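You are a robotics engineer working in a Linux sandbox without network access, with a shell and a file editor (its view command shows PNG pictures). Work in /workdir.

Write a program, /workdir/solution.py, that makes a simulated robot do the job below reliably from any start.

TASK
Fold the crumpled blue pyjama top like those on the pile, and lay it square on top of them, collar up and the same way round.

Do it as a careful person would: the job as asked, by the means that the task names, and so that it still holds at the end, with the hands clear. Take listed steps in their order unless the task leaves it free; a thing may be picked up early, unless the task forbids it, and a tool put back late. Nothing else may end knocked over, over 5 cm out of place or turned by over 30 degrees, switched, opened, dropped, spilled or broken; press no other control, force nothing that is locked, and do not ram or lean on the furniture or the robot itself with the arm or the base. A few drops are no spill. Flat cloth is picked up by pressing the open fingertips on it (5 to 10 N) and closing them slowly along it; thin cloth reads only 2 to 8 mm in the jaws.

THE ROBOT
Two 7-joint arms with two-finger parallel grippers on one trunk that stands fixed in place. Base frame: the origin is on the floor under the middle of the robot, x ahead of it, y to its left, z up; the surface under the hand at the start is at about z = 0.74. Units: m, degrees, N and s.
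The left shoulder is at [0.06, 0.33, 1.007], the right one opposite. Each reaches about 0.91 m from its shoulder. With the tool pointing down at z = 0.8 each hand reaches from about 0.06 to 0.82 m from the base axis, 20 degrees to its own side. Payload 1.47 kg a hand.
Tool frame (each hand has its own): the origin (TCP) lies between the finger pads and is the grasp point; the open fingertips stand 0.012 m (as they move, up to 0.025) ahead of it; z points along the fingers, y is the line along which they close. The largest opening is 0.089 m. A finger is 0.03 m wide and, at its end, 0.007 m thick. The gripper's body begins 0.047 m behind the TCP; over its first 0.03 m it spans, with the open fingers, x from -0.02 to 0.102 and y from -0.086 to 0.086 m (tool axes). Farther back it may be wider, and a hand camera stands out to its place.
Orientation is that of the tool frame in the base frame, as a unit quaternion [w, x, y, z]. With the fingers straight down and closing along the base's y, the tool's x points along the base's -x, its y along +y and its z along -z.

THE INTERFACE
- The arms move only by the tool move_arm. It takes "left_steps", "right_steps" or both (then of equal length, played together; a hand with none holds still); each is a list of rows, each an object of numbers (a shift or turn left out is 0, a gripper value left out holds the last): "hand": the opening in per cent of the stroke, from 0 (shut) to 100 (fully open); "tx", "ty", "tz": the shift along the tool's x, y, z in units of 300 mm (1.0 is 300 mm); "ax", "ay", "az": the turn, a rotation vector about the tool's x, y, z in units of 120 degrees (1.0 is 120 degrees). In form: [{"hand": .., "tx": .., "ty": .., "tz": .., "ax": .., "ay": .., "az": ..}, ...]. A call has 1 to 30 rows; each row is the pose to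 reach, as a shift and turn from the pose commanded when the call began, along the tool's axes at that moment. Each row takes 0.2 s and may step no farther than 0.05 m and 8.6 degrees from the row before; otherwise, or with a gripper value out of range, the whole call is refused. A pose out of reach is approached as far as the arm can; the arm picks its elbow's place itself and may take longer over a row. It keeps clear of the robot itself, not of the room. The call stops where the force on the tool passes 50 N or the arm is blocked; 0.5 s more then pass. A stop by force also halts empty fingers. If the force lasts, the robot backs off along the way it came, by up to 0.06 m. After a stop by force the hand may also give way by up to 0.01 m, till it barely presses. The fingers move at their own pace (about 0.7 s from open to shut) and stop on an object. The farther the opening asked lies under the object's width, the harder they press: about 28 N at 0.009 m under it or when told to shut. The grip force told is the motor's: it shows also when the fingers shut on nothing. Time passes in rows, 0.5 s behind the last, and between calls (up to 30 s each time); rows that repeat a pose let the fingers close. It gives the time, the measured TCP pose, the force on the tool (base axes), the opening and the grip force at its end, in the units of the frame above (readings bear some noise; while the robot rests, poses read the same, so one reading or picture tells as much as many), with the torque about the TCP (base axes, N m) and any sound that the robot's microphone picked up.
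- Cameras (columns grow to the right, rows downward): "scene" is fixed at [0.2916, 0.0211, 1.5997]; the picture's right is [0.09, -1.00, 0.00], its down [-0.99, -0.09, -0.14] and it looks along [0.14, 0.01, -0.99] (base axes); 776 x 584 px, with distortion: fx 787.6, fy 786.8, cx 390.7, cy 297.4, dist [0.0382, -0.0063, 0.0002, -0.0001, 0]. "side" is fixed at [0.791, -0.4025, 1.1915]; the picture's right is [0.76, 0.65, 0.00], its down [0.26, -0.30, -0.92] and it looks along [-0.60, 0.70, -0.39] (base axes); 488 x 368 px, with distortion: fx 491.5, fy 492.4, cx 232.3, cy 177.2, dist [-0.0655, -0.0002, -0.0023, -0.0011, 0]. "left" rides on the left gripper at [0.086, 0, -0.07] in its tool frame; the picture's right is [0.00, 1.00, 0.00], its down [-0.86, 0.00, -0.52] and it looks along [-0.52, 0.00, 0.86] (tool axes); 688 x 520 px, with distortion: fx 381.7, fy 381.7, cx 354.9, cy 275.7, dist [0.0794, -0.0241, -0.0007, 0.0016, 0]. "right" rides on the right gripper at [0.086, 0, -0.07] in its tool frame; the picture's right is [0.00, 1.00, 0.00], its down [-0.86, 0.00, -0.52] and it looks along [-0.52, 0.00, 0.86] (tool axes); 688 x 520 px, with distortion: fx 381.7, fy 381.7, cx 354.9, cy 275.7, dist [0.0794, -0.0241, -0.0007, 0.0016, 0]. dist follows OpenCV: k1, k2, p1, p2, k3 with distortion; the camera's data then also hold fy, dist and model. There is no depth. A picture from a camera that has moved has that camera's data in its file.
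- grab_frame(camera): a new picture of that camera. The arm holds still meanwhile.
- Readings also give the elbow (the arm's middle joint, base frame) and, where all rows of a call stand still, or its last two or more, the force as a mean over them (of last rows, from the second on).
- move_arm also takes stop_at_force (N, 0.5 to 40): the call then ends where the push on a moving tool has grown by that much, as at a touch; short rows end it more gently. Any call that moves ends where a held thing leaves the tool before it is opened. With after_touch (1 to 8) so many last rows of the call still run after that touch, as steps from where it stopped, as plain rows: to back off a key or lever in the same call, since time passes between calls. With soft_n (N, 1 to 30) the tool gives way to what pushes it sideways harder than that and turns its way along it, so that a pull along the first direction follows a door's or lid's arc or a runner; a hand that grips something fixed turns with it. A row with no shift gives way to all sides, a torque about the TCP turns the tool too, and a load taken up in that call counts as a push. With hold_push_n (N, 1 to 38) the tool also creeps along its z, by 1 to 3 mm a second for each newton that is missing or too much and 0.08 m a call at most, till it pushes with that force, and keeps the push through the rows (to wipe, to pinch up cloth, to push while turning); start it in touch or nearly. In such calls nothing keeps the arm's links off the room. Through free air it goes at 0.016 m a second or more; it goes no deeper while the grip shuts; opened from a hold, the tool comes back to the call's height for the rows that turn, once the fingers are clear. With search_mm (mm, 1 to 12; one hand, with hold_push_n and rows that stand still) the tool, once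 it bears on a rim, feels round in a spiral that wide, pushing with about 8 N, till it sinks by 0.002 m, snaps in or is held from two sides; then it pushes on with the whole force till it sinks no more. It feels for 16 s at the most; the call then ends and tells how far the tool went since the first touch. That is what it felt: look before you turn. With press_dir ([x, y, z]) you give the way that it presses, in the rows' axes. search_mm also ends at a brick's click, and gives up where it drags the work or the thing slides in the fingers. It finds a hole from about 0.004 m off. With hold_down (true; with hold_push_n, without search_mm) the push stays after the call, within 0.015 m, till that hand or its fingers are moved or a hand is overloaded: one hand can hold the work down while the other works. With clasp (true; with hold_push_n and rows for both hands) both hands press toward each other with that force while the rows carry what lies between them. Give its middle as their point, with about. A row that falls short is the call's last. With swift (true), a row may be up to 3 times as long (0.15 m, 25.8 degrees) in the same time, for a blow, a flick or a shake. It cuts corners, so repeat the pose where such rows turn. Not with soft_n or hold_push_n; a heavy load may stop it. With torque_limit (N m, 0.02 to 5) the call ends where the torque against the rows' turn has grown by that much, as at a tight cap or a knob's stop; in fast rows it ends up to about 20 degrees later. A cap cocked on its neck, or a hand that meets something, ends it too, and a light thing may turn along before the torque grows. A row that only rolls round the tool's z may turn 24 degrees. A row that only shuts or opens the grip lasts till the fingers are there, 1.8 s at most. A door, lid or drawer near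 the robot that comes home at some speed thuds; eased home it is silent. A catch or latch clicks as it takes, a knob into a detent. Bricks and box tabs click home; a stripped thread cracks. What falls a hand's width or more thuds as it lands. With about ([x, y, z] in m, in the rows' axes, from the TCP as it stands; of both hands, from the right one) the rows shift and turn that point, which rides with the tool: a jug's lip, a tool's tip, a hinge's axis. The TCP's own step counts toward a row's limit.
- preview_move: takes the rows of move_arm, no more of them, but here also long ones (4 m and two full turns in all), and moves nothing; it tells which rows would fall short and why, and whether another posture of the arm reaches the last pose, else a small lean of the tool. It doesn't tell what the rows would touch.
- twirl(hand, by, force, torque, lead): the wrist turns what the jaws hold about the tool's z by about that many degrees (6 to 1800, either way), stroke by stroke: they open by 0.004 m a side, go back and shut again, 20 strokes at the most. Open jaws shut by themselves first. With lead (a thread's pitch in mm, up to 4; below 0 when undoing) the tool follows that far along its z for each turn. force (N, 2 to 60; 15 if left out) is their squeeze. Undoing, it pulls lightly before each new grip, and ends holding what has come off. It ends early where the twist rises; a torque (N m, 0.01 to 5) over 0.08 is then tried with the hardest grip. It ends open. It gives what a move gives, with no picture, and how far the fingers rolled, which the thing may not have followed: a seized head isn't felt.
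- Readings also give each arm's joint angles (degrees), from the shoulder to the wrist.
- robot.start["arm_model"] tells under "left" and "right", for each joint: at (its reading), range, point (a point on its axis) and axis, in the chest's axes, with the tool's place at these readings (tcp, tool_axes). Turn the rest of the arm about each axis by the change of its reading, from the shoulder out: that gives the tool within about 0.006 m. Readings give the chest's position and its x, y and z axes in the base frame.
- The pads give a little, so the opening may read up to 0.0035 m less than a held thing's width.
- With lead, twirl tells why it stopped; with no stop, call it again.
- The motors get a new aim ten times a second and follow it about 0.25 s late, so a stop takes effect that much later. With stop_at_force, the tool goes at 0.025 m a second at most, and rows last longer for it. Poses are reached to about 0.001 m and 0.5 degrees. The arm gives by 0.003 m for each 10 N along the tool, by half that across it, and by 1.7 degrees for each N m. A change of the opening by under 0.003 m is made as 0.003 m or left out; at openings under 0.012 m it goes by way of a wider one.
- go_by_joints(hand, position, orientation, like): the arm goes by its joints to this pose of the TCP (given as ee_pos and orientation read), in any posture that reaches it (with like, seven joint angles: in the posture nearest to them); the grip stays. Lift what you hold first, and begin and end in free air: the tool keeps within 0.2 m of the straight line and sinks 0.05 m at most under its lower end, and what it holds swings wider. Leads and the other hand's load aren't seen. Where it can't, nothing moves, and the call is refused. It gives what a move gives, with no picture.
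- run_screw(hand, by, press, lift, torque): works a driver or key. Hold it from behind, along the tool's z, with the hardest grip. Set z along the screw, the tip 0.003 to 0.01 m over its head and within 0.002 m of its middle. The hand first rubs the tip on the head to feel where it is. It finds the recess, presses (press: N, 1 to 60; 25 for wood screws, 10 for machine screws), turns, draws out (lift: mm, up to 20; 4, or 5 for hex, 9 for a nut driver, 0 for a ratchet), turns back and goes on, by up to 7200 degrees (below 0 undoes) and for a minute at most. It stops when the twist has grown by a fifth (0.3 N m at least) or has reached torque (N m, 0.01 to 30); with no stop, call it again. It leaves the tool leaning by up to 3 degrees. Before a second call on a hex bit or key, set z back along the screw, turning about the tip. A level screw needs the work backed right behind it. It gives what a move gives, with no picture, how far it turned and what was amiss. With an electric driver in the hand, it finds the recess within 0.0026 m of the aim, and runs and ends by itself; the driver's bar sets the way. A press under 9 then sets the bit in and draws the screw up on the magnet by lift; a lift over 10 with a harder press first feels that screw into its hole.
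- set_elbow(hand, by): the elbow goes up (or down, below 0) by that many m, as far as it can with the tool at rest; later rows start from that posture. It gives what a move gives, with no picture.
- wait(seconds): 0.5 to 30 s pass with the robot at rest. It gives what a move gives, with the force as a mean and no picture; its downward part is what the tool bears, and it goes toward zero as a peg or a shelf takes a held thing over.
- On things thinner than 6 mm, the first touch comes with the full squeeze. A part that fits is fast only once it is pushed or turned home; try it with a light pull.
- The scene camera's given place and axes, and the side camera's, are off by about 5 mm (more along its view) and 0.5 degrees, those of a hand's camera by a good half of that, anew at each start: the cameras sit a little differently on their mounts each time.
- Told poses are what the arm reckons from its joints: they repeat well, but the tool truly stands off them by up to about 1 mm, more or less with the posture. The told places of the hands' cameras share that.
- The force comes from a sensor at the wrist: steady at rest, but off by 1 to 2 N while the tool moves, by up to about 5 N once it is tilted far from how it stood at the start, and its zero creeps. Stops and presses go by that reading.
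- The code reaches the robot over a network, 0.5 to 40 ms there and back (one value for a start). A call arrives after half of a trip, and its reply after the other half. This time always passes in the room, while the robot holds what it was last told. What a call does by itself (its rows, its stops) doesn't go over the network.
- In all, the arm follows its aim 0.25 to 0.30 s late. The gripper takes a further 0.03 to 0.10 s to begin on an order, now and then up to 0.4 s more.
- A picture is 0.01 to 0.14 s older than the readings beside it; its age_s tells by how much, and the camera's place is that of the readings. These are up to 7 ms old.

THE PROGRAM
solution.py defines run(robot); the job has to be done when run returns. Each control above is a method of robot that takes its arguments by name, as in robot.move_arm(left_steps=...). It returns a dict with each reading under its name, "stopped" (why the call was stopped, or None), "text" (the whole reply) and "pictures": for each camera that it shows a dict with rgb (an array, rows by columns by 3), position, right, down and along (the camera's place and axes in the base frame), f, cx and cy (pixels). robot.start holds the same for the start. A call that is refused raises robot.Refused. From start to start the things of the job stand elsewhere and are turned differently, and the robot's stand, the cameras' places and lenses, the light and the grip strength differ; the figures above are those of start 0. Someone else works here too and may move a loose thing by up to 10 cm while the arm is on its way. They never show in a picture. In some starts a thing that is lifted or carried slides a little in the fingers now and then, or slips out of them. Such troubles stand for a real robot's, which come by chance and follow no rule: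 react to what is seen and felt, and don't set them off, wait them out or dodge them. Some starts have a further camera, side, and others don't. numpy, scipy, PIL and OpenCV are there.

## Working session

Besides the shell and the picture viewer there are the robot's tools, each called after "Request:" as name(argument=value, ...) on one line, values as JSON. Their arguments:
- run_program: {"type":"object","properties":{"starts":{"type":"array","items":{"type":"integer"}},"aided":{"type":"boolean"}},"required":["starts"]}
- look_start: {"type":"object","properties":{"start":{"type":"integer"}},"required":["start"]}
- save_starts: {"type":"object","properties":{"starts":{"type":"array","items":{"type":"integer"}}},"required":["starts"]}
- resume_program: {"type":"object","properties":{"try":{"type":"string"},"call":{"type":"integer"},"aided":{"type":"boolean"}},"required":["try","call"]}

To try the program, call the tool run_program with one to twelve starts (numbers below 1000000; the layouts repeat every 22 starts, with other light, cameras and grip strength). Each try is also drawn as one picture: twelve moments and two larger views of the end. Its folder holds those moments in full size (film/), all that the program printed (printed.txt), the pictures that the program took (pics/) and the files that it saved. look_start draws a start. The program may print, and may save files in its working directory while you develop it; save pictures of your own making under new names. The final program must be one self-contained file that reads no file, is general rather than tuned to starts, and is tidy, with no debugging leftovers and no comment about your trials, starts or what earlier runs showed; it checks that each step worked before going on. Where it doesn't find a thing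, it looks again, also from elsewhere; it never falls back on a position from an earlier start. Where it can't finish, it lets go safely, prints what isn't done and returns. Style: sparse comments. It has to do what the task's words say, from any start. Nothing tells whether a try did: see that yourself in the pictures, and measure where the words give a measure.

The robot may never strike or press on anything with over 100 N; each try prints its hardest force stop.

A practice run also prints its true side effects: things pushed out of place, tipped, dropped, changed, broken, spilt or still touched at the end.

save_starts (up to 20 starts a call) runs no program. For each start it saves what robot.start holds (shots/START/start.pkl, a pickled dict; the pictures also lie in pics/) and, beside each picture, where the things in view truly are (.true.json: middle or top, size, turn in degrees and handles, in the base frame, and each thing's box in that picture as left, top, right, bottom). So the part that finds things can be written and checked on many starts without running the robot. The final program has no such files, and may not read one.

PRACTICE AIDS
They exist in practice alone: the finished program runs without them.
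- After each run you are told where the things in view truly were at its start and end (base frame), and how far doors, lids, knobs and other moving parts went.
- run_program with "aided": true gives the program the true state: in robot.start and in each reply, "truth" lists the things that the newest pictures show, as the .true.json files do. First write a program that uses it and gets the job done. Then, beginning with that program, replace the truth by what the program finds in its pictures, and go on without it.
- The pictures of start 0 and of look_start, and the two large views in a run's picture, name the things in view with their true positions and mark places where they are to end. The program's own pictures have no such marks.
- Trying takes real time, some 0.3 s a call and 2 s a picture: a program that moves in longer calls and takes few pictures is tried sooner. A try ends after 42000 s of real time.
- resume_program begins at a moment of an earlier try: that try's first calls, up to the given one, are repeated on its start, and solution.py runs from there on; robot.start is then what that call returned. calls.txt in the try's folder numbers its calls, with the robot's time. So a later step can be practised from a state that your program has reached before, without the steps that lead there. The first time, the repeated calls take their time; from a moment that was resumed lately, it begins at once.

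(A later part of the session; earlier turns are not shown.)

```bash
cd /workdir; cat src/a_head.py src/b_arms.py src/c_sight.py
```

```text
"""Spread a crumpled top, fold it like those on the pile and lay it on them.

A hand pose is [x, y, z, yaw, lean_x, lean_y]: the place of the shut fingertips,
the heading of the camera's side, and the way the fingers lean (degrees).
"""
import collections
import contextlib
import dataclasses
import itertools
import math

import cv2
import numpy as np
from scipy import ndimage, stats
from scipy.spatial.transform import Rotation

HANDS = ('left', 'right')
SIDE = {'left': 1, 'right': -1}
TIP = 0.025
STROKE = 0.089
TABLE_HEIGHT = 0.74


class Trouble(Exception):
    """A step failed; the job goes on from a new look."""


class GiveUp(Exception):
    """The job can't be finished."""


def unit(v):
    v = np.asarray(v, float)
    return v / np.maximum(np.linalg.norm(v, axis=-1, keepdims=True), 1e-9)


def length(v):
    return np.linalg.norm(v, axis=-1)


def across(v):
    return np.stack([-v[..., 1], v[..., 0]], -1)


def heading(v):
    return np.degrees(np.arctan2(v[..., 1], v[..., 0]))


def way(degrees):
    return np.stack([np.cos(np.radians(degrees)), np.sin(np.radians(degrees))], -1)


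def dot(a, b):
    return (a * b).sum(-1)


def turned(points, degrees):
    u = way(degrees)
    return points[..., :1] * u + points[..., 1:] * across(u)


def excess(value, scale):
    return (np.maximum(value, 0) / scale) ** 2


def wrap(degrees, period=360):
    return (degrees + period / 2) % period - period / 2


# ---------------------------------------------------------------- arms

UPPER_ARM, FOREARM, WRIST_OFFSET, HAND_LENGTH = 0.298, 0.351, 0.076, 0.272
HAND_BALLS = np.array([[0, 0, -0.025, 0.028], [0, 0.035, -0.09, 0.04], [0, -0.035, -0.09, 0.04],
                       [-0.01, 0, -0.135, 0.06], [0.095, 0, -0.11, 0.028], [0, 0, -0.2, 0.05],
                       [0, 0, -0.27, 0.058]])
ARM_RADII = np.r_[HAND_BALLS[:, 3], 0.072, 0.055, 0.055, 0.06, 0.072]
YAW_RANGE = 155


def tool_axes(poses):
    poses = np.atleast_2d(poses)
    lean = Rotation.from_rotvec(np.c_[poses[:, 5], -poses[:, 4], np.zeros(len(poses))], degrees=True)
    return (lean * Rotation.from_euler('z', poses[:, 3:4], degrees=True)).as_matrix() * [1, -1, -1]


def pose_of(tip, axes, about):
    """The pose with these tool axes whose yaw is nearest to `about`."""
    lean = unit(axes[:2, 2]) * math.degrees(math.acos(min(1.0, -axes[2, 2])))
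    yaw = heading((tool_axes(np.r_[tip, 0, lean])[0].T @ axes)[:2, 0] * [1, -1])
    return np.r_[tip, about + wrap(yaw - about), lean]


def lean_axis(poses):
    angle = np.radians(length(poses[:, 4:]))[:, None]
    return np.c_[unit(poses[:, 4:]) * np.sin(angle), -np.cos(angle)]


def shifted(pose, xy=(0.0, 0.0), z=0.0):
    return pose + np.r_[xy, z, 0, 0, 0]


def tip_retreat(gap):
    return 0.013 * (gap / STROKE) ** 2


def overhang(pose, gap):
    """How far the lowest corner of the fingers lies under the pose's point."""
    x, y, z = abs(tool_axes(pose)[0, 2])
    return max(0.008 * x, 0.0155 * x - 0.004 * z) + (gap / 2 + 0.007) * y - tip_retreat(gap) * z


class Arms:
    """Reach, clearance and motion of the two arms."""

    def __init__(self, robot):
        self.robot = robot
        self.state = dict(robot.start)
        self.shoulder = {'left': np.array([0.06, 0.33, 1.007]), 'right': np.array([0.06, -0.33, 1.007])}

    def bearing(self, hand, points):
        return heading(np.asarray(points)[..., :2] - self.shoulder[hand][:2])

    def pose(self, hand):
        w, x, y, z = self.state[hand + '_orientation']
        axes = Rotation.from_quat([x, y, z, w]).as_matrix()
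        tip = np.array(self.state[hand + '_ee_pos']) + TIP * axes[:, 2]
        return pose_of(tip, axes, self.bearing(hand, tip) + SIDE[hand] * self.state[hand + '_joint angles'][6])

    def gap(self, hand):
        return self.state[hand + '_finger_gap']

    def force(self, hand):
        return np.array(self.state[hand + '_ft_force'])

    def limb(self, hand, poses):
        """The places of wrist and elbow, with the elbow up."""
        axis, shoulder = lean_axis(poses), self.shoulder[hand]
        flange = poses[:, :3] - HAND_LENGTH * axis
        out = unit((flange - shoulder) * [1, 1, 0])
        wrist = flange - WRIST_OFFSET * unit(out - dot(out, axis)[:, None] * axis)
        span = np.clip(length(wrist - shoulder), 0.1, UPPER_ARM + FOREARM - 1e-3)[:, None]
        chord = unit(wrist - shoulder)
        along = (UPPER_ARM ** 2 - FOREARM ** 2 + span ** 2) / (2 * span)
        up = unit([0, 0, 1] - chord[:, 2:] * chord)
        return wrist, shoulder + along * chord + np.sqrt(np.maximum(UPPER_ARM ** 2 - along ** 2, 0)) * up

    def extension(self, hand, poses):
        """The wrist's distance from the shoulder, and a margin (degrees) from being cramped or bent straight."""
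        wrist, elbow = self.limb(hand, poses)
        chord = wrist - self.shoulder[hand]
        slopes = [heading(np.c_[-v[:, 2], dot(v[:, :2], unit(chord[:, :2]))]) for v in (wrist - elbow, lean_axis(poses))]
        out = dot(chord[:, :2], way(self.bearing(hand, poses)))
        return length(chord), np.minimum(slopes[0] - slopes[1] - 18, (out - 0.15) * 200)

    def reaches(self, hand, poses):
        poses = np.atleast_2d(poses)
        span, margin = self.extension(hand, poses)
        return (span < 0.638) & (margin > 0) & (abs(poses[:, 3] - self.bearing(hand, poses)) < YAW_RANGE)

    def strain(self, hand, points, z=None):
        """A rough cost of having the hand at the points; without a height, of pinching there."""
        radius = length(points - self.shoulder[hand][:2])
        most = 0.845 if z is None else np.interp(z, [0.74, 1.0, 1.2, 1.3], [0.86, 0.88, 0.84, 0.78])
        return (excess(radius - most + 0.16, 0.1) + excess(0.33 - radius, 0.05)
                + (z is None) * excess(radius - 0.785, 0.02) + 50 * ((radius > most) | (points[..., 0] < 0.21)))

    def pair_strain(self, left, right, z=None):
        """A rough cost of having both hands at the points, each beside the other's arm."""
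        cost = self.strain('left', left, z) + self.strain('right', right, z)
        for hand, own, other in (('left', left, right), ('right', right, left)):
            arm, apart = unit(own - self.shoulder[hand][:2]), other - own
            beside = np.where(dot(apart, arm) > 0, length(apart), -SIDE[hand] * dot(apart, across(arm)))
            cost = cost + excess(np.minimum(0.25, length(apart)) - beside, 0.05)
        return cost

    def leaned(self, hand, poses):
        """The poses, leaning outward or inward as far as the arm's reach needs."""
        poses = np.array(np.atleast_2d(poses), float)
        outward = way(self.bearing(hand, poses))
        for _ in range(70):
            span, margin = self.extension(hand, poses)
            lean = dot(poses[:, 4:], outward)
            far = (span > 0.63) & (lean < np.where(poses[:, 2] > 0.9, 70, 52))
            near = (margin < 6) & (span < 0.6) & (lean > -25)
            if not (far | near).any():
                break
            poses[:, 4:] += 1.5 * outward * (far * 1.0 - near)[:, None]
        return poses

    def balls(self, hand, poses):
        poses = np.atleast_2d(poses)
        wrist, elbow = self.limb(hand, poses)
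        forearm = wrist[:, None] + np.linspace(0, 1, 5)[:, None] * (elbow - wrist)[:, None]
        tool = poses[:, None, :3] + np.einsum('nij,kj->nki', tool_axes(poses), HAND_BALLS[:, :3])
        return np.concatenate([tool, forearm], 1)

    def clearance(self, poses):
        """The least room between the arms; a hand without poses stays where it is."""
        a, b = (self.balls(h, poses[h] if h in poses else self.pose(h)) for h in HANDS)
        return (length(a[:, :, None] - b[:, None]) - ARM_RADII[:, None] - ARM_RADII).min()

    def trace(self, keys, begin=None, step=0.045):
        """Poses, row by row, along the straight legs between the key poses."""
        keys = {h: np.vstack([begin[h] if begin else self.pose(h), k]) for h, k in keys.items()}
        count = min(len(k) for k in keys.values())
        ticks = np.linspace(0, count - 1, 16 * (count - 1) + 1)
        fine = {h: self.leaned(h, np.c_[[np.interp(ticks, range(count), c) for c in k.T]].T)
                for h, k in keys.items()}
        effort = np.zeros(len(ticks) - 1)
        for h, poses in fine.items():
            extra = poses - np.c_[[np.interp(ticks, range(count), c) for c in keys[h].T]].T
            poses -= extra[0] * np.maximum(0, 1 - ticks)[:, None]
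            change = np.diff(poses, axis=0)
            turn = np.hypot(change[:, 3], length(change[:, 4:]))
            effort = np.maximum(effort, np.maximum(length(change[:, :3]) / step, turn / 7.5))
        spent = np.r_[0, np.cumsum(effort + 1e-6)]
        marks = np.concatenate([np.linspace(a, b, max(1, math.ceil(b - a - 0.05)) + 1)[1:]
                                for a, b in zip(spent[:-1:16], spent[16::16])])
        return {h: np.c_[[np.interp(marks, spent, c) for c in poses.T]].T for h, poses in fine.items()}

    def feasible(self, rows, idle=None):
        return (all(self.reaches(h, poses).all() for h, poses in rows.items())
                and self.clearance({**(idle or {}), **rows}) > 0.012)

    def play(self, rows, gaps=None, **options):
        """Send poses row by row, with one opening or one for each row."""
        count = len(next(iter(rows.values())))
        for first in range(0, count, 30):
            steps = {}
            for hand, poses in rows.items():
                now = self.pose(hand)
                axes = tool_axes(now)[0]
                part = np.array(poses[first:first + 30])
                aims = tool_axes(part)
                shifts = (part[:, :3] - TIP * aims[:, :, 2] - now[:3] + TIP * axes[:, 2]) @ axes
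                turns = Rotation.from_matrix(axes.T @ aims).as_rotvec(degrees=True)
                values, last = np.c_[shifts / 0.3, turns / 120], np.zeros(6)
                for row in values:
                    change = row - last
                    last += change / max(1, length(change[:3]) * 0.3 / 0.049, length(change[3:]) * 120 / 8.4)
                    row[:] = last
                steps[hand + '_steps'] = [dict(zip(('tx', 'ty', 'tz', 'ax', 'ay', 'az'), row))
                                          for row in values.tolist()]
                if gaps is not None:
                    for row, gap in zip(steps[hand + '_steps'], np.broadcast_to(gaps, count)[first:]):
                        row['hand'] = min(100.0, 100 * float(gap) / STROKE)
            self.state = self.robot.move_arm(**steps, **options)
            if self.state['stopped'] and 'stop_at_force' not in options:
                raise Trouble(self.state['stopped'])

    def move(self, keys, gaps=None, step=0.045, **options):
        self.play(self.trace(keys, step=step), gaps, **options)

    def travel(self, goals, gaps=None):
        """Move through free air: together, else in turn, if need be by way of the parking places."""
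        least = min(0.006, self.clearance({}) - 0.003)
        parked = {h: [self.parked(h)] for h in HANDS}
        middle = np.mean([keys[0][:2] for keys in goals.values()], 0)
        above = {h: [shifted(keys[0], z=0.12), *keys] for h, keys in goals.items()}
        apart = {h: [shifted(keys[0], 0.07 * unit(keys[0][:2] - middle), 0.05), *keys] for h, keys in goals.items()}
        for ahead, goal in itertools.product(([], [parked], *([{h: parked[h]}] for h in HANDS)), (goals, above, apart)):
            for order in ([goal], *([{h: goal[h]} for h in hands] for hands in itertools.permutations(goal))):
                at, moves = {h: self.pose(h) for h in HANDS}, []
                for keys in ahead + order:
                    moves.append(self.trace(keys, at))
                    if self.clearance({**at, **moves[-1]}) <= least:
                        break
                    at.update({h: rows[-1] for h, rows in moves[-1].items()})
                else:
                    for rows in moves:
                        self.play(rows, gaps)
                    return
        raise Trouble('the arms are in each other\'s way')

    def parked(self, hand):
        return np.array([0.4, SIDE[hand] * 0.38, 1.15, 0, 10, 0])

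    def unwind(self, hand, pose):
        """Go to the pose with the elbow up and the wrist far from its limits."""
        pose = self.leaned(hand, pose)[0]
        axes = tool_axes(pose)[0]
        x, y, z, w = Rotation.from_matrix(axes).as_quat().tolist()
        bearing = float(self.bearing(hand, pose))
        like = [-SIDE[hand] * bearing, -10, 0, 95, 0, 65, SIDE[hand] * float(pose[3] - bearing)]
        try:
            self.state = self.robot.go_by_joints(hand=hand, position=(pose[:3] - TIP * axes[:, 2]).tolist(),
                                                 orientation=[w, x, y, z], like=like)
        except self.robot.Refused:
            self.travel({hand: [pose]})

    def elbow_astray(self, hand):
        return length(self.balls(hand, self.pose(hand))[0, -1] - self.state[hand + '_elbow']) > 0.09

    def raise_elbow(self, hand):
        if 35 < abs(self.state[hand + '_joint angles'][2]) < 145 or self.elbow_astray(hand):
            try:
                self.state = self.robot.set_elbow(hand=hand, by=0.15)
            except self.robot.Refused:
                pass

    def grip_choices(self, hand, spot, z, goal, turn=0.0):
        """Poses for a pinch at the spot with their costs, cheapest first; the hand goes on to the goal, turning."""
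        bearing = self.bearing(hand, spot.point)
        yaws = heading(spot.closing) + 90 + np.arange(-450, 450, 15.0)
        yaw, pitch, roll = (g.ravel() for g in np.meshgrid(
            yaws[abs(yaws - bearing) < YAW_RANGE - 4], np.arange(-25, 41, 5.0), np.unique([0, spot.roll / 2, spot.roll])))
        jaws = across(way(yaw))
        lean = way(yaw) * pitch[:, None] + jaws * (roll * (jaws @ spot.inward))[:, None]
        poses = np.c_[np.tile([*spot.point, z], (len(yaw), 1)), yaw, lean]
        twist = abs(yaw + turn - self.bearing(hand, goal))
        cost = (spot.care * (wrap(yaw - heading(spot.closing) - 90, 180) / 30) ** 2 + ((spot.roll - roll) / 20) ** 2
                + (pitch / 28) ** 2 + excess(abs(pitch) - 25, 6)
                + 0.3 * ((yaw - bearing) / 90) ** 2 + 0.3 * (twist / 90) ** 2 + excess(twist - YAW_RANGE + 8, 12))
        good = self.reaches(hand, poses) & self.reaches(hand, shifted(poses, z=0.05))
        order = np.argsort(cost[good])
        return poses[good][order], cost[good][order]

    def grips(self, choices, limit=6):
        """The cheapest unlike sets of pinch poses, with their costs, that keep the hands apart."""
        if not all(len(cost) for _, cost in choices.values()):
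            return []
        if len(choices) == 1:
            (hand, (poses, cost)), = choices.items()
            ranked = ((c, {hand: p}) for p, c in zip(poses, cost))
        else:
            ranked = self.grip_pairs(*choices['left'], *choices['right'])
        found = []
        for cost, poses in ranked:
            if all(max(abs(poses[h][3:] - other[h][3:]).max() for h in poses) > 19 for _, other in found):
                found.append((cost, poses))
                if len(found) == limit:
                    break
        return found

    def grip_pairs(self, left, left_cost, right, right_cost):
        a, b = self.balls('left', left[:160]), self.balls('right', right[:160])
        total = left_cost[:160, None] + right_cost[:160]
        order = np.argsort(total, axis=None)
        for batch in np.array_split(order, max(1, len(order) // 500)):
            i, j = np.unravel_index(batch, total.shape)
            room = (length(a[i][:, :, None] - b[j][:, None]) - ARM_RADII[:, None] - ARM_RADII).min((1, 2))
            for k in np.flatnonzero(room > 0.02):
                yield total[i[k], j[k]], {'left': left[i[k]], 'right': right[j[k]]}


# ---------------------------------------------------------------- pictures

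CELL = 0.002
MAP_X, MAP_Y = np.arange(0.1, 1.15, CELL), np.arange(-1.1, 1.1, CELL)
HAND_CAMERA = np.array([0.086, 0.0, -0.07 - TIP])


def to_cells(points):
    """Base x, y -> column, row of the table map."""
    return (np.asarray(points)[..., ::-1] - [MAP_Y[0], MAP_X[0]]) / CELL


def from_cells(cells):
    return (np.asarray(cells, float) * CELL + [MAP_Y[0], MAP_X[0]])[..., ::-1]


def sample(layer, points, order=1):
    cells = to_cells(points)
    return ndimage.map_coordinates(layer, [cells[..., 1], cells[..., 0]], order=order, mode='nearest')


def project(picture, points):
    offset = (points - picture['position']).astype(np.float32)
    depth = np.maximum(offset @ picture['along'].astype(np.float32), 1e-3)
    x, y = (offset @ picture[k].astype(np.float32) / depth for k in ('right', 'down'))
    k1, k2, p1, p2, k3 = map(float, picture.get('dist', np.zeros(5)))
    r2 = np.minimum(x * x + y * y, 2.0)
    gain = 1 + r2 * (k1 + r2 * (k2 + r2 * k3))
    u = picture['cx'] + picture['f'] * (x * gain + 2 * p1 * x * y + p2 * (r2 + 2 * x * x))
    v = picture['cy'] + picture.get('fy', picture['f']) * (y * gain + p1 * (r2 + 2 * y * y) + 2 * p2 * x * y)
    return u.astype(np.float32), v.astype(np.float32)


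def unproject(picture, pixels, z):
    lens = np.array([[picture['f'], 0, picture['cx']], [0, picture.get('fy', picture['f']), picture['cy']], [0, 0, 1]])
    flat = cv2.undistortPoints(np.asarray(pixels, float).reshape(-1, 1, 2), lens,
                               np.asarray(picture.get('dist', np.zeros(5)), float))[:, 0]
    rays = picture['along'] + flat[:, :1] * picture['right'] + flat[:, 1:] * picture['down']
    return (picture['position'] + rays * (z - picture['position'][2]) / rays[:, 2:])[:, :2]


def past_fingers(picture):
    """The pixels of a hand camera's picture that the open fingers leave free."""
    rows, columns = picture['rgb'].shape[:2]
    free = np.zeros((rows, columns), np.uint8)
    free[5:-3, 3:-3] = 1
    for side in (1, -1):
        edge = np.array([[0.32, 0.135], [0.255, 0.33], [0.34, 0.8], [1.2, 0.8], [0.52, 0.135]]) * [side, 1]
        cv2.fillPoly(free, [np.int32(edge * picture['f'] + [picture['cx'], picture['cy']])], 0)
    return free


def blueness(rgb):
    r, g, b = cv2.split(cv2.GaussianBlur(rgb.astype(np.float32), (0, 0), 0.8))
    return np.clip(0.5 + (b - 0.8 * r - 0.2 * g - 3) / (b + r + 14) * 4 - 0.1, 0, 1)


def greenness(rgb):
    r, g, b = cv2.split(cv2.GaussianBlur(rgb.astype(np.float32), (0, 0), 0.8))
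    return np.clip(0.5 + (g - np.maximum(r, b) - 2) / (g + 14) * 6, 0, 1)


def warmth(rgb):
    r, g, b = cv2.split(cv2.GaussianBlur(rgb.astype(np.float32), (0, 0), 0.8))
    return (np.minimum(r, 1.2 * g) - b) / (b + r + 14)


def plain(rgb):
    """One where the picture shows a warm, even surface."""
    soft = np.log(cv2.GaussianBlur(rgb.astype(np.float32), (0, 0), 1.5) + 12)
    slope = np.hypot(cv2.Sobel(soft, -1, 1, 0), cv2.Sobel(soft, -1, 0, 1)).max(2) / 8
    return ((slope < 0.011) & (soft[..., 0] > soft[..., 2])).astype(np.float32)


class Map:
    """Hand camera pictures laid on a level plane."""

    def __init__(self, pictures, z):
        self.pictures = pictures
        plane = np.stack([*np.meshgrid(MAP_X, MAP_Y, indexing='ij'), np.full((len(MAP_X), len(MAP_Y)), z)], -1)
        self.lookups, self.weights = [], []
        for picture in pictures:
            lookup = project(picture, plane)
            steep = (picture['position'][2] - z) / length(plane - picture['position'])
            self.lookups.append(lookup)
            self.weights.append(cv2.remap(past_fingers(picture), *lookup, cv2.INTER_NEAREST) * steep ** 12)
        self.seen = sum(self.weights) > 0

    def layers(self, measure):
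        return [cv2.remap(measure(p['rgb']), *lookup, cv2.INTER_LINEAR)
                for p, lookup in zip(self.pictures, self.lookups)]

    def layer(self, measure):
        return sum(w * part for w, part in zip(self.weights, self.layers(measure))) / (sum(self.weights) + 1e-12)


def grown(mask, by):
    """The mask widened by so many metres, or shrunk if below zero."""
    size = 2 * round(abs(by) / CELL) + 1
    disc = cv2.getStructuringElement(cv2.MORPH_ELLIPSE, (size, size))
    return (cv2.dilate if by > 0 else cv2.erode)(mask.astype(np.uint8), disc) > 0


def largest(mask):
    labels, count = ndimage.label(mask)
    return labels == 1 + np.argmax(np.bincount(labels.ravel())[1:]) if count else mask


def solid(mask):
    return ndimage.binary_fill_holes(largest(grown(grown(grown(mask, -0.002), 0.006), -0.004)))


def resample(loop, spacing):
    loop = np.vstack([loop, loop[:1]])
    run = np.r_[0, np.cumsum(length(np.diff(loop, axis=0)))]
    marks = np.arange(0, run[-1], spacing)
    return np.c_[np.interp(marks, run, loop[:, 0]), np.interp(marks, run, loop[:, 1])]


def signed_distance(mask):
    mask = mask.astype(np.uint8)
    outside, inside = (cv2.distanceTransform(m, cv2.DIST_L2, 5) for m in (1 - mask, mask))
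    return np.where(mask, 0.5 - inside, outside - 0.5) * CELL


class Blob:
    """A silhouette on the map; cloth that hangs over the table's brink is not part of it."""

    def __init__(self, mask, brink):
        self.mask, self.brink = mask, brink
        self.motif = None
        self.area = mask.sum() * CELL ** 2
        self.centre = from_cells(np.argwhere(mask).mean(0)[::-1])
        self.distance = signed_distance(mask)
        contour = max(cv2.findContours(mask.astype(np.uint8), cv2.RETR_EXTERNAL, cv2.CHAIN_APPROX_NONE)[0], key=len)
        smooth = ndimage.gaussian_filter1d(from_cells(contour[:, 0]), 1.0, axis=0, mode='wrap')
        self.outline = resample(smooth, 0.003)

    def with_motif(self, warm):
        """The silhouette with the light print of the top's front in it, if that shows."""
        inside = self.distance < -0.005
        light = warm > np.median(warm[inside]) + 0.13
        if (light & inside).sum() * CELL ** 2 < 6e-5:
            return self
        notch = grown(grown(self.mask, 0.04), -0.04) & grown(light & inside, 0.045)
        whole = Blob(self.mask | notch, self.brink)
        whole.motif = from_cells(np.median(np.argwhere(light & (whole.distance < -0.005)), 0)[::-1])
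        return whole

    def tips(self, arm=9):
        """Convex corners of the outline as (point, inward direction, angle), sharpest first."""
        before, after = (unit(np.roll(self.outline, k, 0) - self.outline) for k in (arm, -arm))
        inward = unit(before + after)
        angle = np.degrees(np.arccos(np.clip((before * after).sum(1), -1, 1)))
        angle[sample(self.distance, self.outline + 0.008 * inward) > 0] = 180
        sharpest = (angle == ndimage.minimum_filter1d(angle, 13, mode='wrap')) & (angle < 145)
        return sorted(((self.outline[i], inward[i], angle[i]) for i in np.flatnonzero(sharpest)), key=lambda t: t[2])

    def ends(self):
        """The two points of the outline that lie farthest apart."""
        apart = length(self.outline[:, None] - self.outline)
        return self.outline[list(np.unravel_index(np.argmax(apart), apart.shape))]

    def inward(self, point, reach=0.05):
        cloth = from_cells(np.argwhere(self.mask)[:, ::-1])
        return unit(cloth[length(cloth - point) < reach].mean(0) - point)

    def corner(self, guess, inward, within=0.045):
        """The outermost point of the outline near a guess."""
        away = length(self.outline - guess)
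        near = away < max(within, away.min() + 0.015)
        return self.outline[near][np.argmin((self.outline[near] - guess) @ inward + 0.25 * away[near])]

    def edge(self, origin, outward, span):
        """The straight line along the outline's side beyond a stretch through the origin: middle and normal."""
        along = across(outward)
        marks = np.linspace(-span / 2, span / 2, 25)
        rays = origin + marks[:, None, None] * along + np.arange(0, 0.35, 0.001)[:, None] * outward
        inside = sample(self.distance, rays) < 0
        reach = (inside * np.arange(inside.shape[1])).max(1) * 0.001
        slope, middle = stats.theilslopes(reach, marks, method='joint')[:2]
        return origin + middle * outward, unit(outward - slope * along)


class Box:
    """The rectangle of a folded top; its axis points to the collar."""

    def __init__(self, blob, axis):
        self.blob, self.centre = blob, blob.centre
        for _ in range(2):
            (left, left_way), (right, right_way) = (blob.edge(self.centre, s * across(axis), 0.12) for s in (1, -1))
            axis = unit(across(right_way - left_way))
            self.centre = (left + right) / 2
        self.axis, self.width = axis, (left - right) @ across(axis)
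        along = (blob.outline - self.centre) @ axis
        foot = (blob.edge(self.centre, -axis, 0.12)[0] - self.centre) @ axis
        self.length = along.max() - foot
        self.centre = self.centre + axis * (along.max() + foot) / 2
        self.fill = blob.area / (self.width * self.length)
        self.spill = (abs(self.own(blob.outline)) - [self.length / 2, self.width / 2]).max()

    def own(self, points):
        return turned(points - self.centre, -heading(self.axis))

    def place(self, along, aside=0.0):
        return self.centre + along * self.axis + aside * across(self.axis)

    def corners(self):
        return np.array([self.place(a * self.length, b * self.width) for a in (0.5, -0.5) for b in (0.5, -0.5)])


def collar_way(blob):
    """The way to a folded top's collar: the end of its long axis that has the emptier corners."""
    corners = cv2.boxPoints(cv2.minAreaRect(blob.outline.astype(np.float32)))
    axis = unit(max(np.diff(corners[:3], axis=0), key=length))
    empty = sample(blob.distance, corners) * np.sign((corners - blob.centre) @ axis)
    return axis * np.sign(empty.sum())
```

```bash
cd /workdir; cat src/d_shirt.py src/e_eyes.py
```

```text
# ---------------------------------------------------------------- the top's pattern

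HALF_PATTERN = np.array([[0, -0.208], [0.155, -0.208], [0.157, 0.046], [0.196, 0.038], [0.241, 0.113],
                         [0.19, 0.148], [0.14, 0.175], [0.05, 0.215], [0, 0.205]])
PATTERN = np.vstack([HALF_PATTERN, HALF_PATTERN[-2:0:-1] * [-1, 1]])
PATTERN_RIM = resample(PATTERN, 0.025)
FINE_RIM = resample(PATTERN, 0.008)
HEM_LINE, COLLAR_LINE = HALF_PATTERN[:, 1].min(), HALF_PATTERN[:, 1].max()
MOTIF = np.array([0.0, 0.076])
CORNERS = {(name, side): (HALF_PATTERN[corner] * [side, 1], unit(np.multiply(inward, [side, 1])))
           for side in (1, -1) for name, corner, inward in (('hem', 1, (-1, 1)), ('cuff', 4, (-1, -0.15)))}
UNFOLDED = 1.0


def pattern_layer():
    mask = np.zeros((501, 501), np.uint8)
    cv2.fillPoly(mask, [np.int32(np.round((PATTERN / CELL + 250) * 16))], 1, shift=4)
    return signed_distance(mask)


PATTERN_DISTANCE = pattern_layer()


def pattern_distance(points):
    cells = points / CELL + 250
    return ndimage.map_coordinates(PATTERN_DISTANCE, [cells[..., 1], cells[..., 0]], order=1, mode='nearest')


def mirrored(points, normal, offset):
    return points - 2 * (dot(points, normal) - offset)[..., None] * normal


def folded(points, normal, offset):
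    return points - 2 * np.maximum(dot(points, normal) - offset, 0)[..., None] * normal


def loss(errors):
    return np.log1p((errors / 0.008) ** 2).mean(-1)


def best_guess(misfits, guesses):
    """Robust least squares from several guesses at once."""
    steps = np.array([0.002, 0.002, 0.6, 0.6, 0.002])
    for _ in range(20):
        errors = misfits(guesses)
        slopes = np.stack([misfits(guesses + s) - errors for s in np.diag(steps)], -1)
        weighted = (slopes / (1 + (errors[..., None] / 0.008) ** 2)).transpose(0, 2, 1)
        change = np.linalg.solve(weighted @ slopes + 1e-6 * np.eye(5), weighted @ errors[..., None])
        guesses = guesses - change[..., 0] * steps
    errors = misfits(guesses)
    best = np.argmin(loss(errors))
    return guesses[best], errors[best]


def rim_misfits(guesses, blob, rim):
    """For rows of x, y, turn, heading and offset of a crease: how far the rim lies outside the silhouette."""
    rim = guesses[:, None, :2] + turned(folded(rim, way(guesses[:, 3:4]), guesses[:, 4:5]), guesses[:, 2:3])
    hanging = np.maximum(blob.brink + 0.006 - rim[..., 0], 0)
    rim[..., 0] += hanging
    outside = sample(blob.distance, rim)
    free = np.where(guesses[:, 4:5] > UNFOLDED / 2, 0.09, 0.03)
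    return np.where(hanging > 0, np.maximum(outside, 0), outside) + 0.25 * np.maximum(hanging - free, 0)


def misfits(guesses, blob, outline):
    """How far the pattern lies outside the silhouette, and the outline off the pattern's."""
    normal, offset = way(guesses[:, 3:4]), guesses[:, 4:5]
    points = turned(outline - guesses[:, None, :2], -guesses[:, 2:3])
    layers = np.minimum(pattern_distance(points), pattern_distance(mirrored(points, normal, offset)))
    apart = np.maximum(layers, dot(points, normal) - offset)
    return np.c_[np.maximum(rim_misfits(guesses, blob, PATTERN_RIM), 0),
                 np.where(outline[:, 0] < blob.brink + 0.008, np.maximum(apart, 0), apart)]


class Fit:
    """The pattern, flat or folded once, laid over a silhouette."""

    def __init__(self, blob, guess, errors):
        self.blob, self.guess = blob, guess
        self.centre, self.turn, self.normal, self.offset = guess[:2], guess[2], way(guess[3]), guess[4]
        self.error, self.worst = loss(errors), abs(errors).max()

    @classmethod
    def search(cls, blob, guesses):
        outline, guesses = resample(blob.outline, 0.018), np.array(guesses, float)
        guesses = guesses[np.argsort(loss(misfits(guesses, blob, outline[::2])))[:40]]
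        return cls(blob, *best_guess(lambda g: misfits(g, blob, outline), guesses))

    @classmethod
    def flat(cls, blob):
        return cls.search(blob, [[*blob.centre, turn, 0, UNFOLDED] for turn in range(0, 360, 15)])

    @classmethod
    def creased(cls, blob):
        grid = np.stack(np.meshgrid(*[np.arange(-0.25, 0.25, 0.015)] * 2), -1).reshape(-1, 2)
        cloth = grid[pattern_distance(grid) < 0]
        guesses = []
        for crease, offset in itertools.product(range(-90, 270, 15), np.arange(0, 0.2, 0.03)):
            normal = way(crease)
            points = folded(cloth, normal, offset)
            twice = pattern_distance(mirrored(cloth, normal, offset)) < 0
            middle = np.average(points, 0, 1 / (1 + twice))
            guesses += [[*(blob.centre - turned(middle, turn)), turn, crease, offset] for turn in range(0, 360, 15)]
        return cls.search(blob, guesses)

    def followed(self, blob, crease, normal):
        """The flat fit, moved along with the part of the outline that a fold has left as it was."""
        outline = resample(self.blob.outline, 0.008)
        rim = self.own(outline[((outline - crease) @ normal < -0.025) & (outline[:, 0] > blob.brink + 0.008)])
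        return Fit(blob, *best_guess(lambda g: rim_misfits(g, blob, rim), self.guess[None]))

    def place(self, points):
        return self.centre + turned(folded(np.asarray(points, float), self.normal, self.offset), self.turn)

    def own(self, points):
        return turned(points - self.centre, -self.turn)

    def missing(self, points):
        return rim_misfits(self.guess[None], self.blob, np.atleast_2d(points))[0]

    def crease_distance(self, point):
        """How far the point lies in the part that is turned over."""
        return point @ self.normal - self.offset

    def doubled(self, point):
        return pattern_distance(mirrored(point, self.normal, self.offset)[None])[0] < 0.015

    def front_chance(self):
        """The chance that the part which isn't turned over lies front up."""
        shows = 1.0 if self.blob.motif is not None else 0.3 if self.doubled(MOTIF) else 0.0
        return 0.5 - (shows - 0.5) * np.clip(self.crease_distance(MOTIF) / 0.025, -1, 1)

    def agrees(self):
        return self.blob.motif is None or length(self.blob.motif - self.place(MOTIF)) < 0.06

# ---------------------------------------------------------------- looking and feeling

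class Bench:
    """What is known of the table and the pile."""

    def __init__(self, robot, arms):
        self.robot, self.arms = robot, arms
        self.height = TABLE_HEIGHT
        self.pile_height = TABLE_HEIGHT + 0.04
        self.edge = 0.0
        self.sides = (-1.0, 1.0)
        self.pile = self.pile_mask = self.middle = self.workplace = self.surface = None
        self.roomy = self.clear = None

    def viewpoint(self, hand, target, aside, height=0.6):
        """The pose from which the hand's camera sees the target above the fingers."""
        shoulder = self.arms.shoulder[hand]
        y = np.clip(target[1] + aside, shoulder[1] - 0.4, shoulder[1] + 0.4)
        x = np.clip(target[0] - height / 5, 0.43, 0.56 + (0.6 - height) / 2)
        pose = np.array([x, y, self.height + height, 0, 19 + math.degrees(math.atan2(target[0] - x, height)), 0])
        pose[:3] -= tool_axes(pose)[0] @ HAND_CAMERA
        return pose

    def shoot(self, poses):
        for hand, pose in poses.items():
            if self.arms.elbow_astray(hand) or abs(self.arms.state[hand + '_joint angles'][6]) > 165:
                self.arms.unwind(hand, self.arms.parked(hand))
        self.arms.travel({hand: [pose] for hand, pose in poses.items()}, STROKE)
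        return [self.robot.grab_frame(camera=hand)['pictures'][hand] for hand in poses]

    def overview(self, target, spread=0.135):
        poses = {h: self.viewpoint(h, target, SIDE[h] * spread) for h in HANDS}
        return self.shoot(poses)

    def silhouette(self, pictures, measure, z):
        """The largest patch of a colour, and a place at its rim that no picture shows."""
        view = Map(pictures, z)
        mask = solid((view.layer(measure) > 0.5) & (MAP_X > self.edge)[:, None])
        if mask.sum() * CELL ** 2 < 0.008:
            return view, None, None
        hidden = np.argwhere(grown(mask, 0.006) & ~view.seen)
        return view, Blob(mask, self.edge), from_cells(hidden[len(hidden) // 2][::-1]) if len(hidden) else None

    def find(self, pictures, measure, z, name):
        """Look from further places till the patch is seen whole."""
        pictures = list(pictures)
        sweep = [(x, y) for y in (0.0, -0.45, 0.45) for x in (0.4, 0.75)]
        for tries in range(len(sweep) + 3):
            view, blob, hidden = self.silhouette(pictures, measure, z)
            if blob and (hidden is None or tries >= 3 + 6 - len(sweep)):
                return view, blob
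            if not blob and not sweep:
                break
            pictures += self.overview(hidden if blob else sweep.pop(0))
        raise GiveUp(f'the {name} was not found')

    def survey(self):
        y = np.mean([self.arms.pose(h)[1] for h in HANDS])
        for hand in HANDS:
            self.arms.unwind(hand, self.viewpoint(hand, (0.72, y), SIDE[hand] * 0.2))
        pictures = self.overview((0.72, y), 0.2) + self.overview((0.32, y), 0.2)
        view, heap = self.find(pictures, blueness, self.height + 0.01, 'blue top')
        view, green = self.find(view.pictures, greenness, self.pile_height, 'pile')
        view = Map(view.pictures, self.height)
        known = grown(heap.mask, 0.035) | grown(green.mask, 0.045)
        even = grown(grown(view.layer(plain) > 0.5, 0.002), -0.002)
        patches = ndimage.label(grown(even & ~known, -0.01))[0]
        touching = np.bincount(patches[grown(known, 0.02)])
        touching[0] = 0
        table = grown(np.isin(patches, np.flatnonzero(touching > 0.2 * touching.max())), 0.01)
        columns = table[:, table.any(0) & ~grown(known, 0.01).any(0)]
        self.edge = np.median(MAP_X[columns.argmax(0)]) - 0.005
        self.surface = grown(grown(table | known | (MAP_X < self.edge + 0.02)[:, None], 0.014), -0.014)
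        self.roomy = signed_distance(self.surface)
        self.sides = MAP_Y[table.any(0)][[0, -1]]
        self.note_pile(green.mask)
        self.middle = heap.centre
        self.feel_table(heap)
        self.feel_pile(green.centre)

    def note_pile(self, mask):
        self.pile_mask = mask
        self.clear = signed_distance(self.surface & ~grown(mask, 0.02))
        line = np.c_[np.full(len(MAP_Y), max(self.edge + 0.2, 0.5)), MAP_Y]
        self.workplace = line[np.argmin(excess(sample(self.clear, line) + 0.22, 0.05) + (MAP_Y / 0.3) ** 2)]

    def floor(self, point):
        return self.pile_height if sample(self.pile_mask, point[None], 0)[0] else self.height

    def nearest_hand(self, point):
        return min(HANDS, key=lambda h: length(point - self.arms.shoulder[h][:2]))

    def alone(self, hand):
        """Get the other hand out of the way."""
        other, = set(HANDS) - {hand}
        self.arms.travel({other: [self.arms.parked(other)]})

    def touch(self, point, top):
        """The height of the surface at a point, felt from above."""
        hand = self.nearest_hand(point)
        self.alone(hand)
        pose = self.arms.leaned(hand, np.r_[point, top, self.arms.bearing(hand, point), 0, 0])[0]
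        self.arms.travel({hand: [shifted(pose, z=0.08), pose]}, 0.0)
        self.arms.play({hand: [shifted(pose, z=-d) for d in np.arange(0.003, 0.09, 0.003)]}, stop_at_force=2)
        felt, touched = self.arms.pose(hand), self.arms.state['stopped']
        self.arms.move({hand: [shifted(felt, z=0.12)]}, STROKE)
        if not touched:
            raise GiveUp('the surface was not felt')
        return felt[2] - overhang(felt, 0.0)

    def feel_table(self, heap):
        ring = heap.centre + way(np.arange(0, 360, 15)) * (length(heap.outline - heap.centre).max() + 0.05)
        ring = ring[(sample(self.clear, ring) < -0.04) & (ring[:, 0] > self.edge + 0.05)]
        if len(ring):
            spot = min(ring, key=lambda p: self.arms.strain(self.nearest_hand(p), p))
            felt = self.touch(spot, self.height + 0.03)
            if abs(felt - self.height) < 0.015:
                self.height = felt

    def feel_pile(self, near):
        for _ in range(3):
            self.measure_pile(near)
            near = self.pile.centre
            felt = self.touch(near, self.height + 0.085)
            if felt > self.height + 0.015:
                self.pile_height = felt
                return
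        raise GiveUp('the pile was not felt')

    def close_views(self, point, z):
        hand = self.nearest_hand(point)
        self.alone(hand)
        return [self.shoot({hand: self.viewpoint(hand, point, aside, 0.42 + z - self.height)})[0]
                for aside in (0.11, -0.11)]

    def measure_pile(self, near):
        view, green = self.find(self.close_views(near, self.pile_height), greenness, self.pile_height, 'pile')
        self.pile = Box(green, collar_way(green))
        self.note_pile(green.mask)

    def blue(self, pictures, z):
        view, blob = self.find(pictures, blueness, z, 'blue top')
        return view, blob.with_motif(np.where(view.seen, view.layer(warmth), -1))

    def look(self, thickness=0.006):
        """The blue top's silhouette."""
        target = (np.clip(self.middle[0], self.edge + 0.22, self.edge + 0.3), self.middle[1])
        view, blob = self.blue(self.overview(target), self.height + thickness)
        self.middle = blob.centre
        green = solid(Map(view.pictures, self.pile_height).layer(greenness) > 0.5)
        if green.sum() > 0.8 * self.pile_mask.sum():
            self.note_pile(green)
        return blob

    def look_on_pile(self):
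        """The folded top's rectangle on the pile."""
        z = self.pile_height + 0.012
        view, blob = self.blue(self.close_views(self.pile.centre, z), z)
        green = Map(view.pictures, self.pile_height).layer(greenness) > 0.5
        stray = largest(grown(green & ~grown(self.pile_mask, 0.012) & grown(self.pile_mask, 0.12), -0.002))
        if stray.sum() * CELL ** 2 > 5e-4:
            self.note_pile(self.pile_mask | grown(stray, 0.016))
            raise Trouble('the pile has been moved')
        return Box(blob, self.pile.axis)
```

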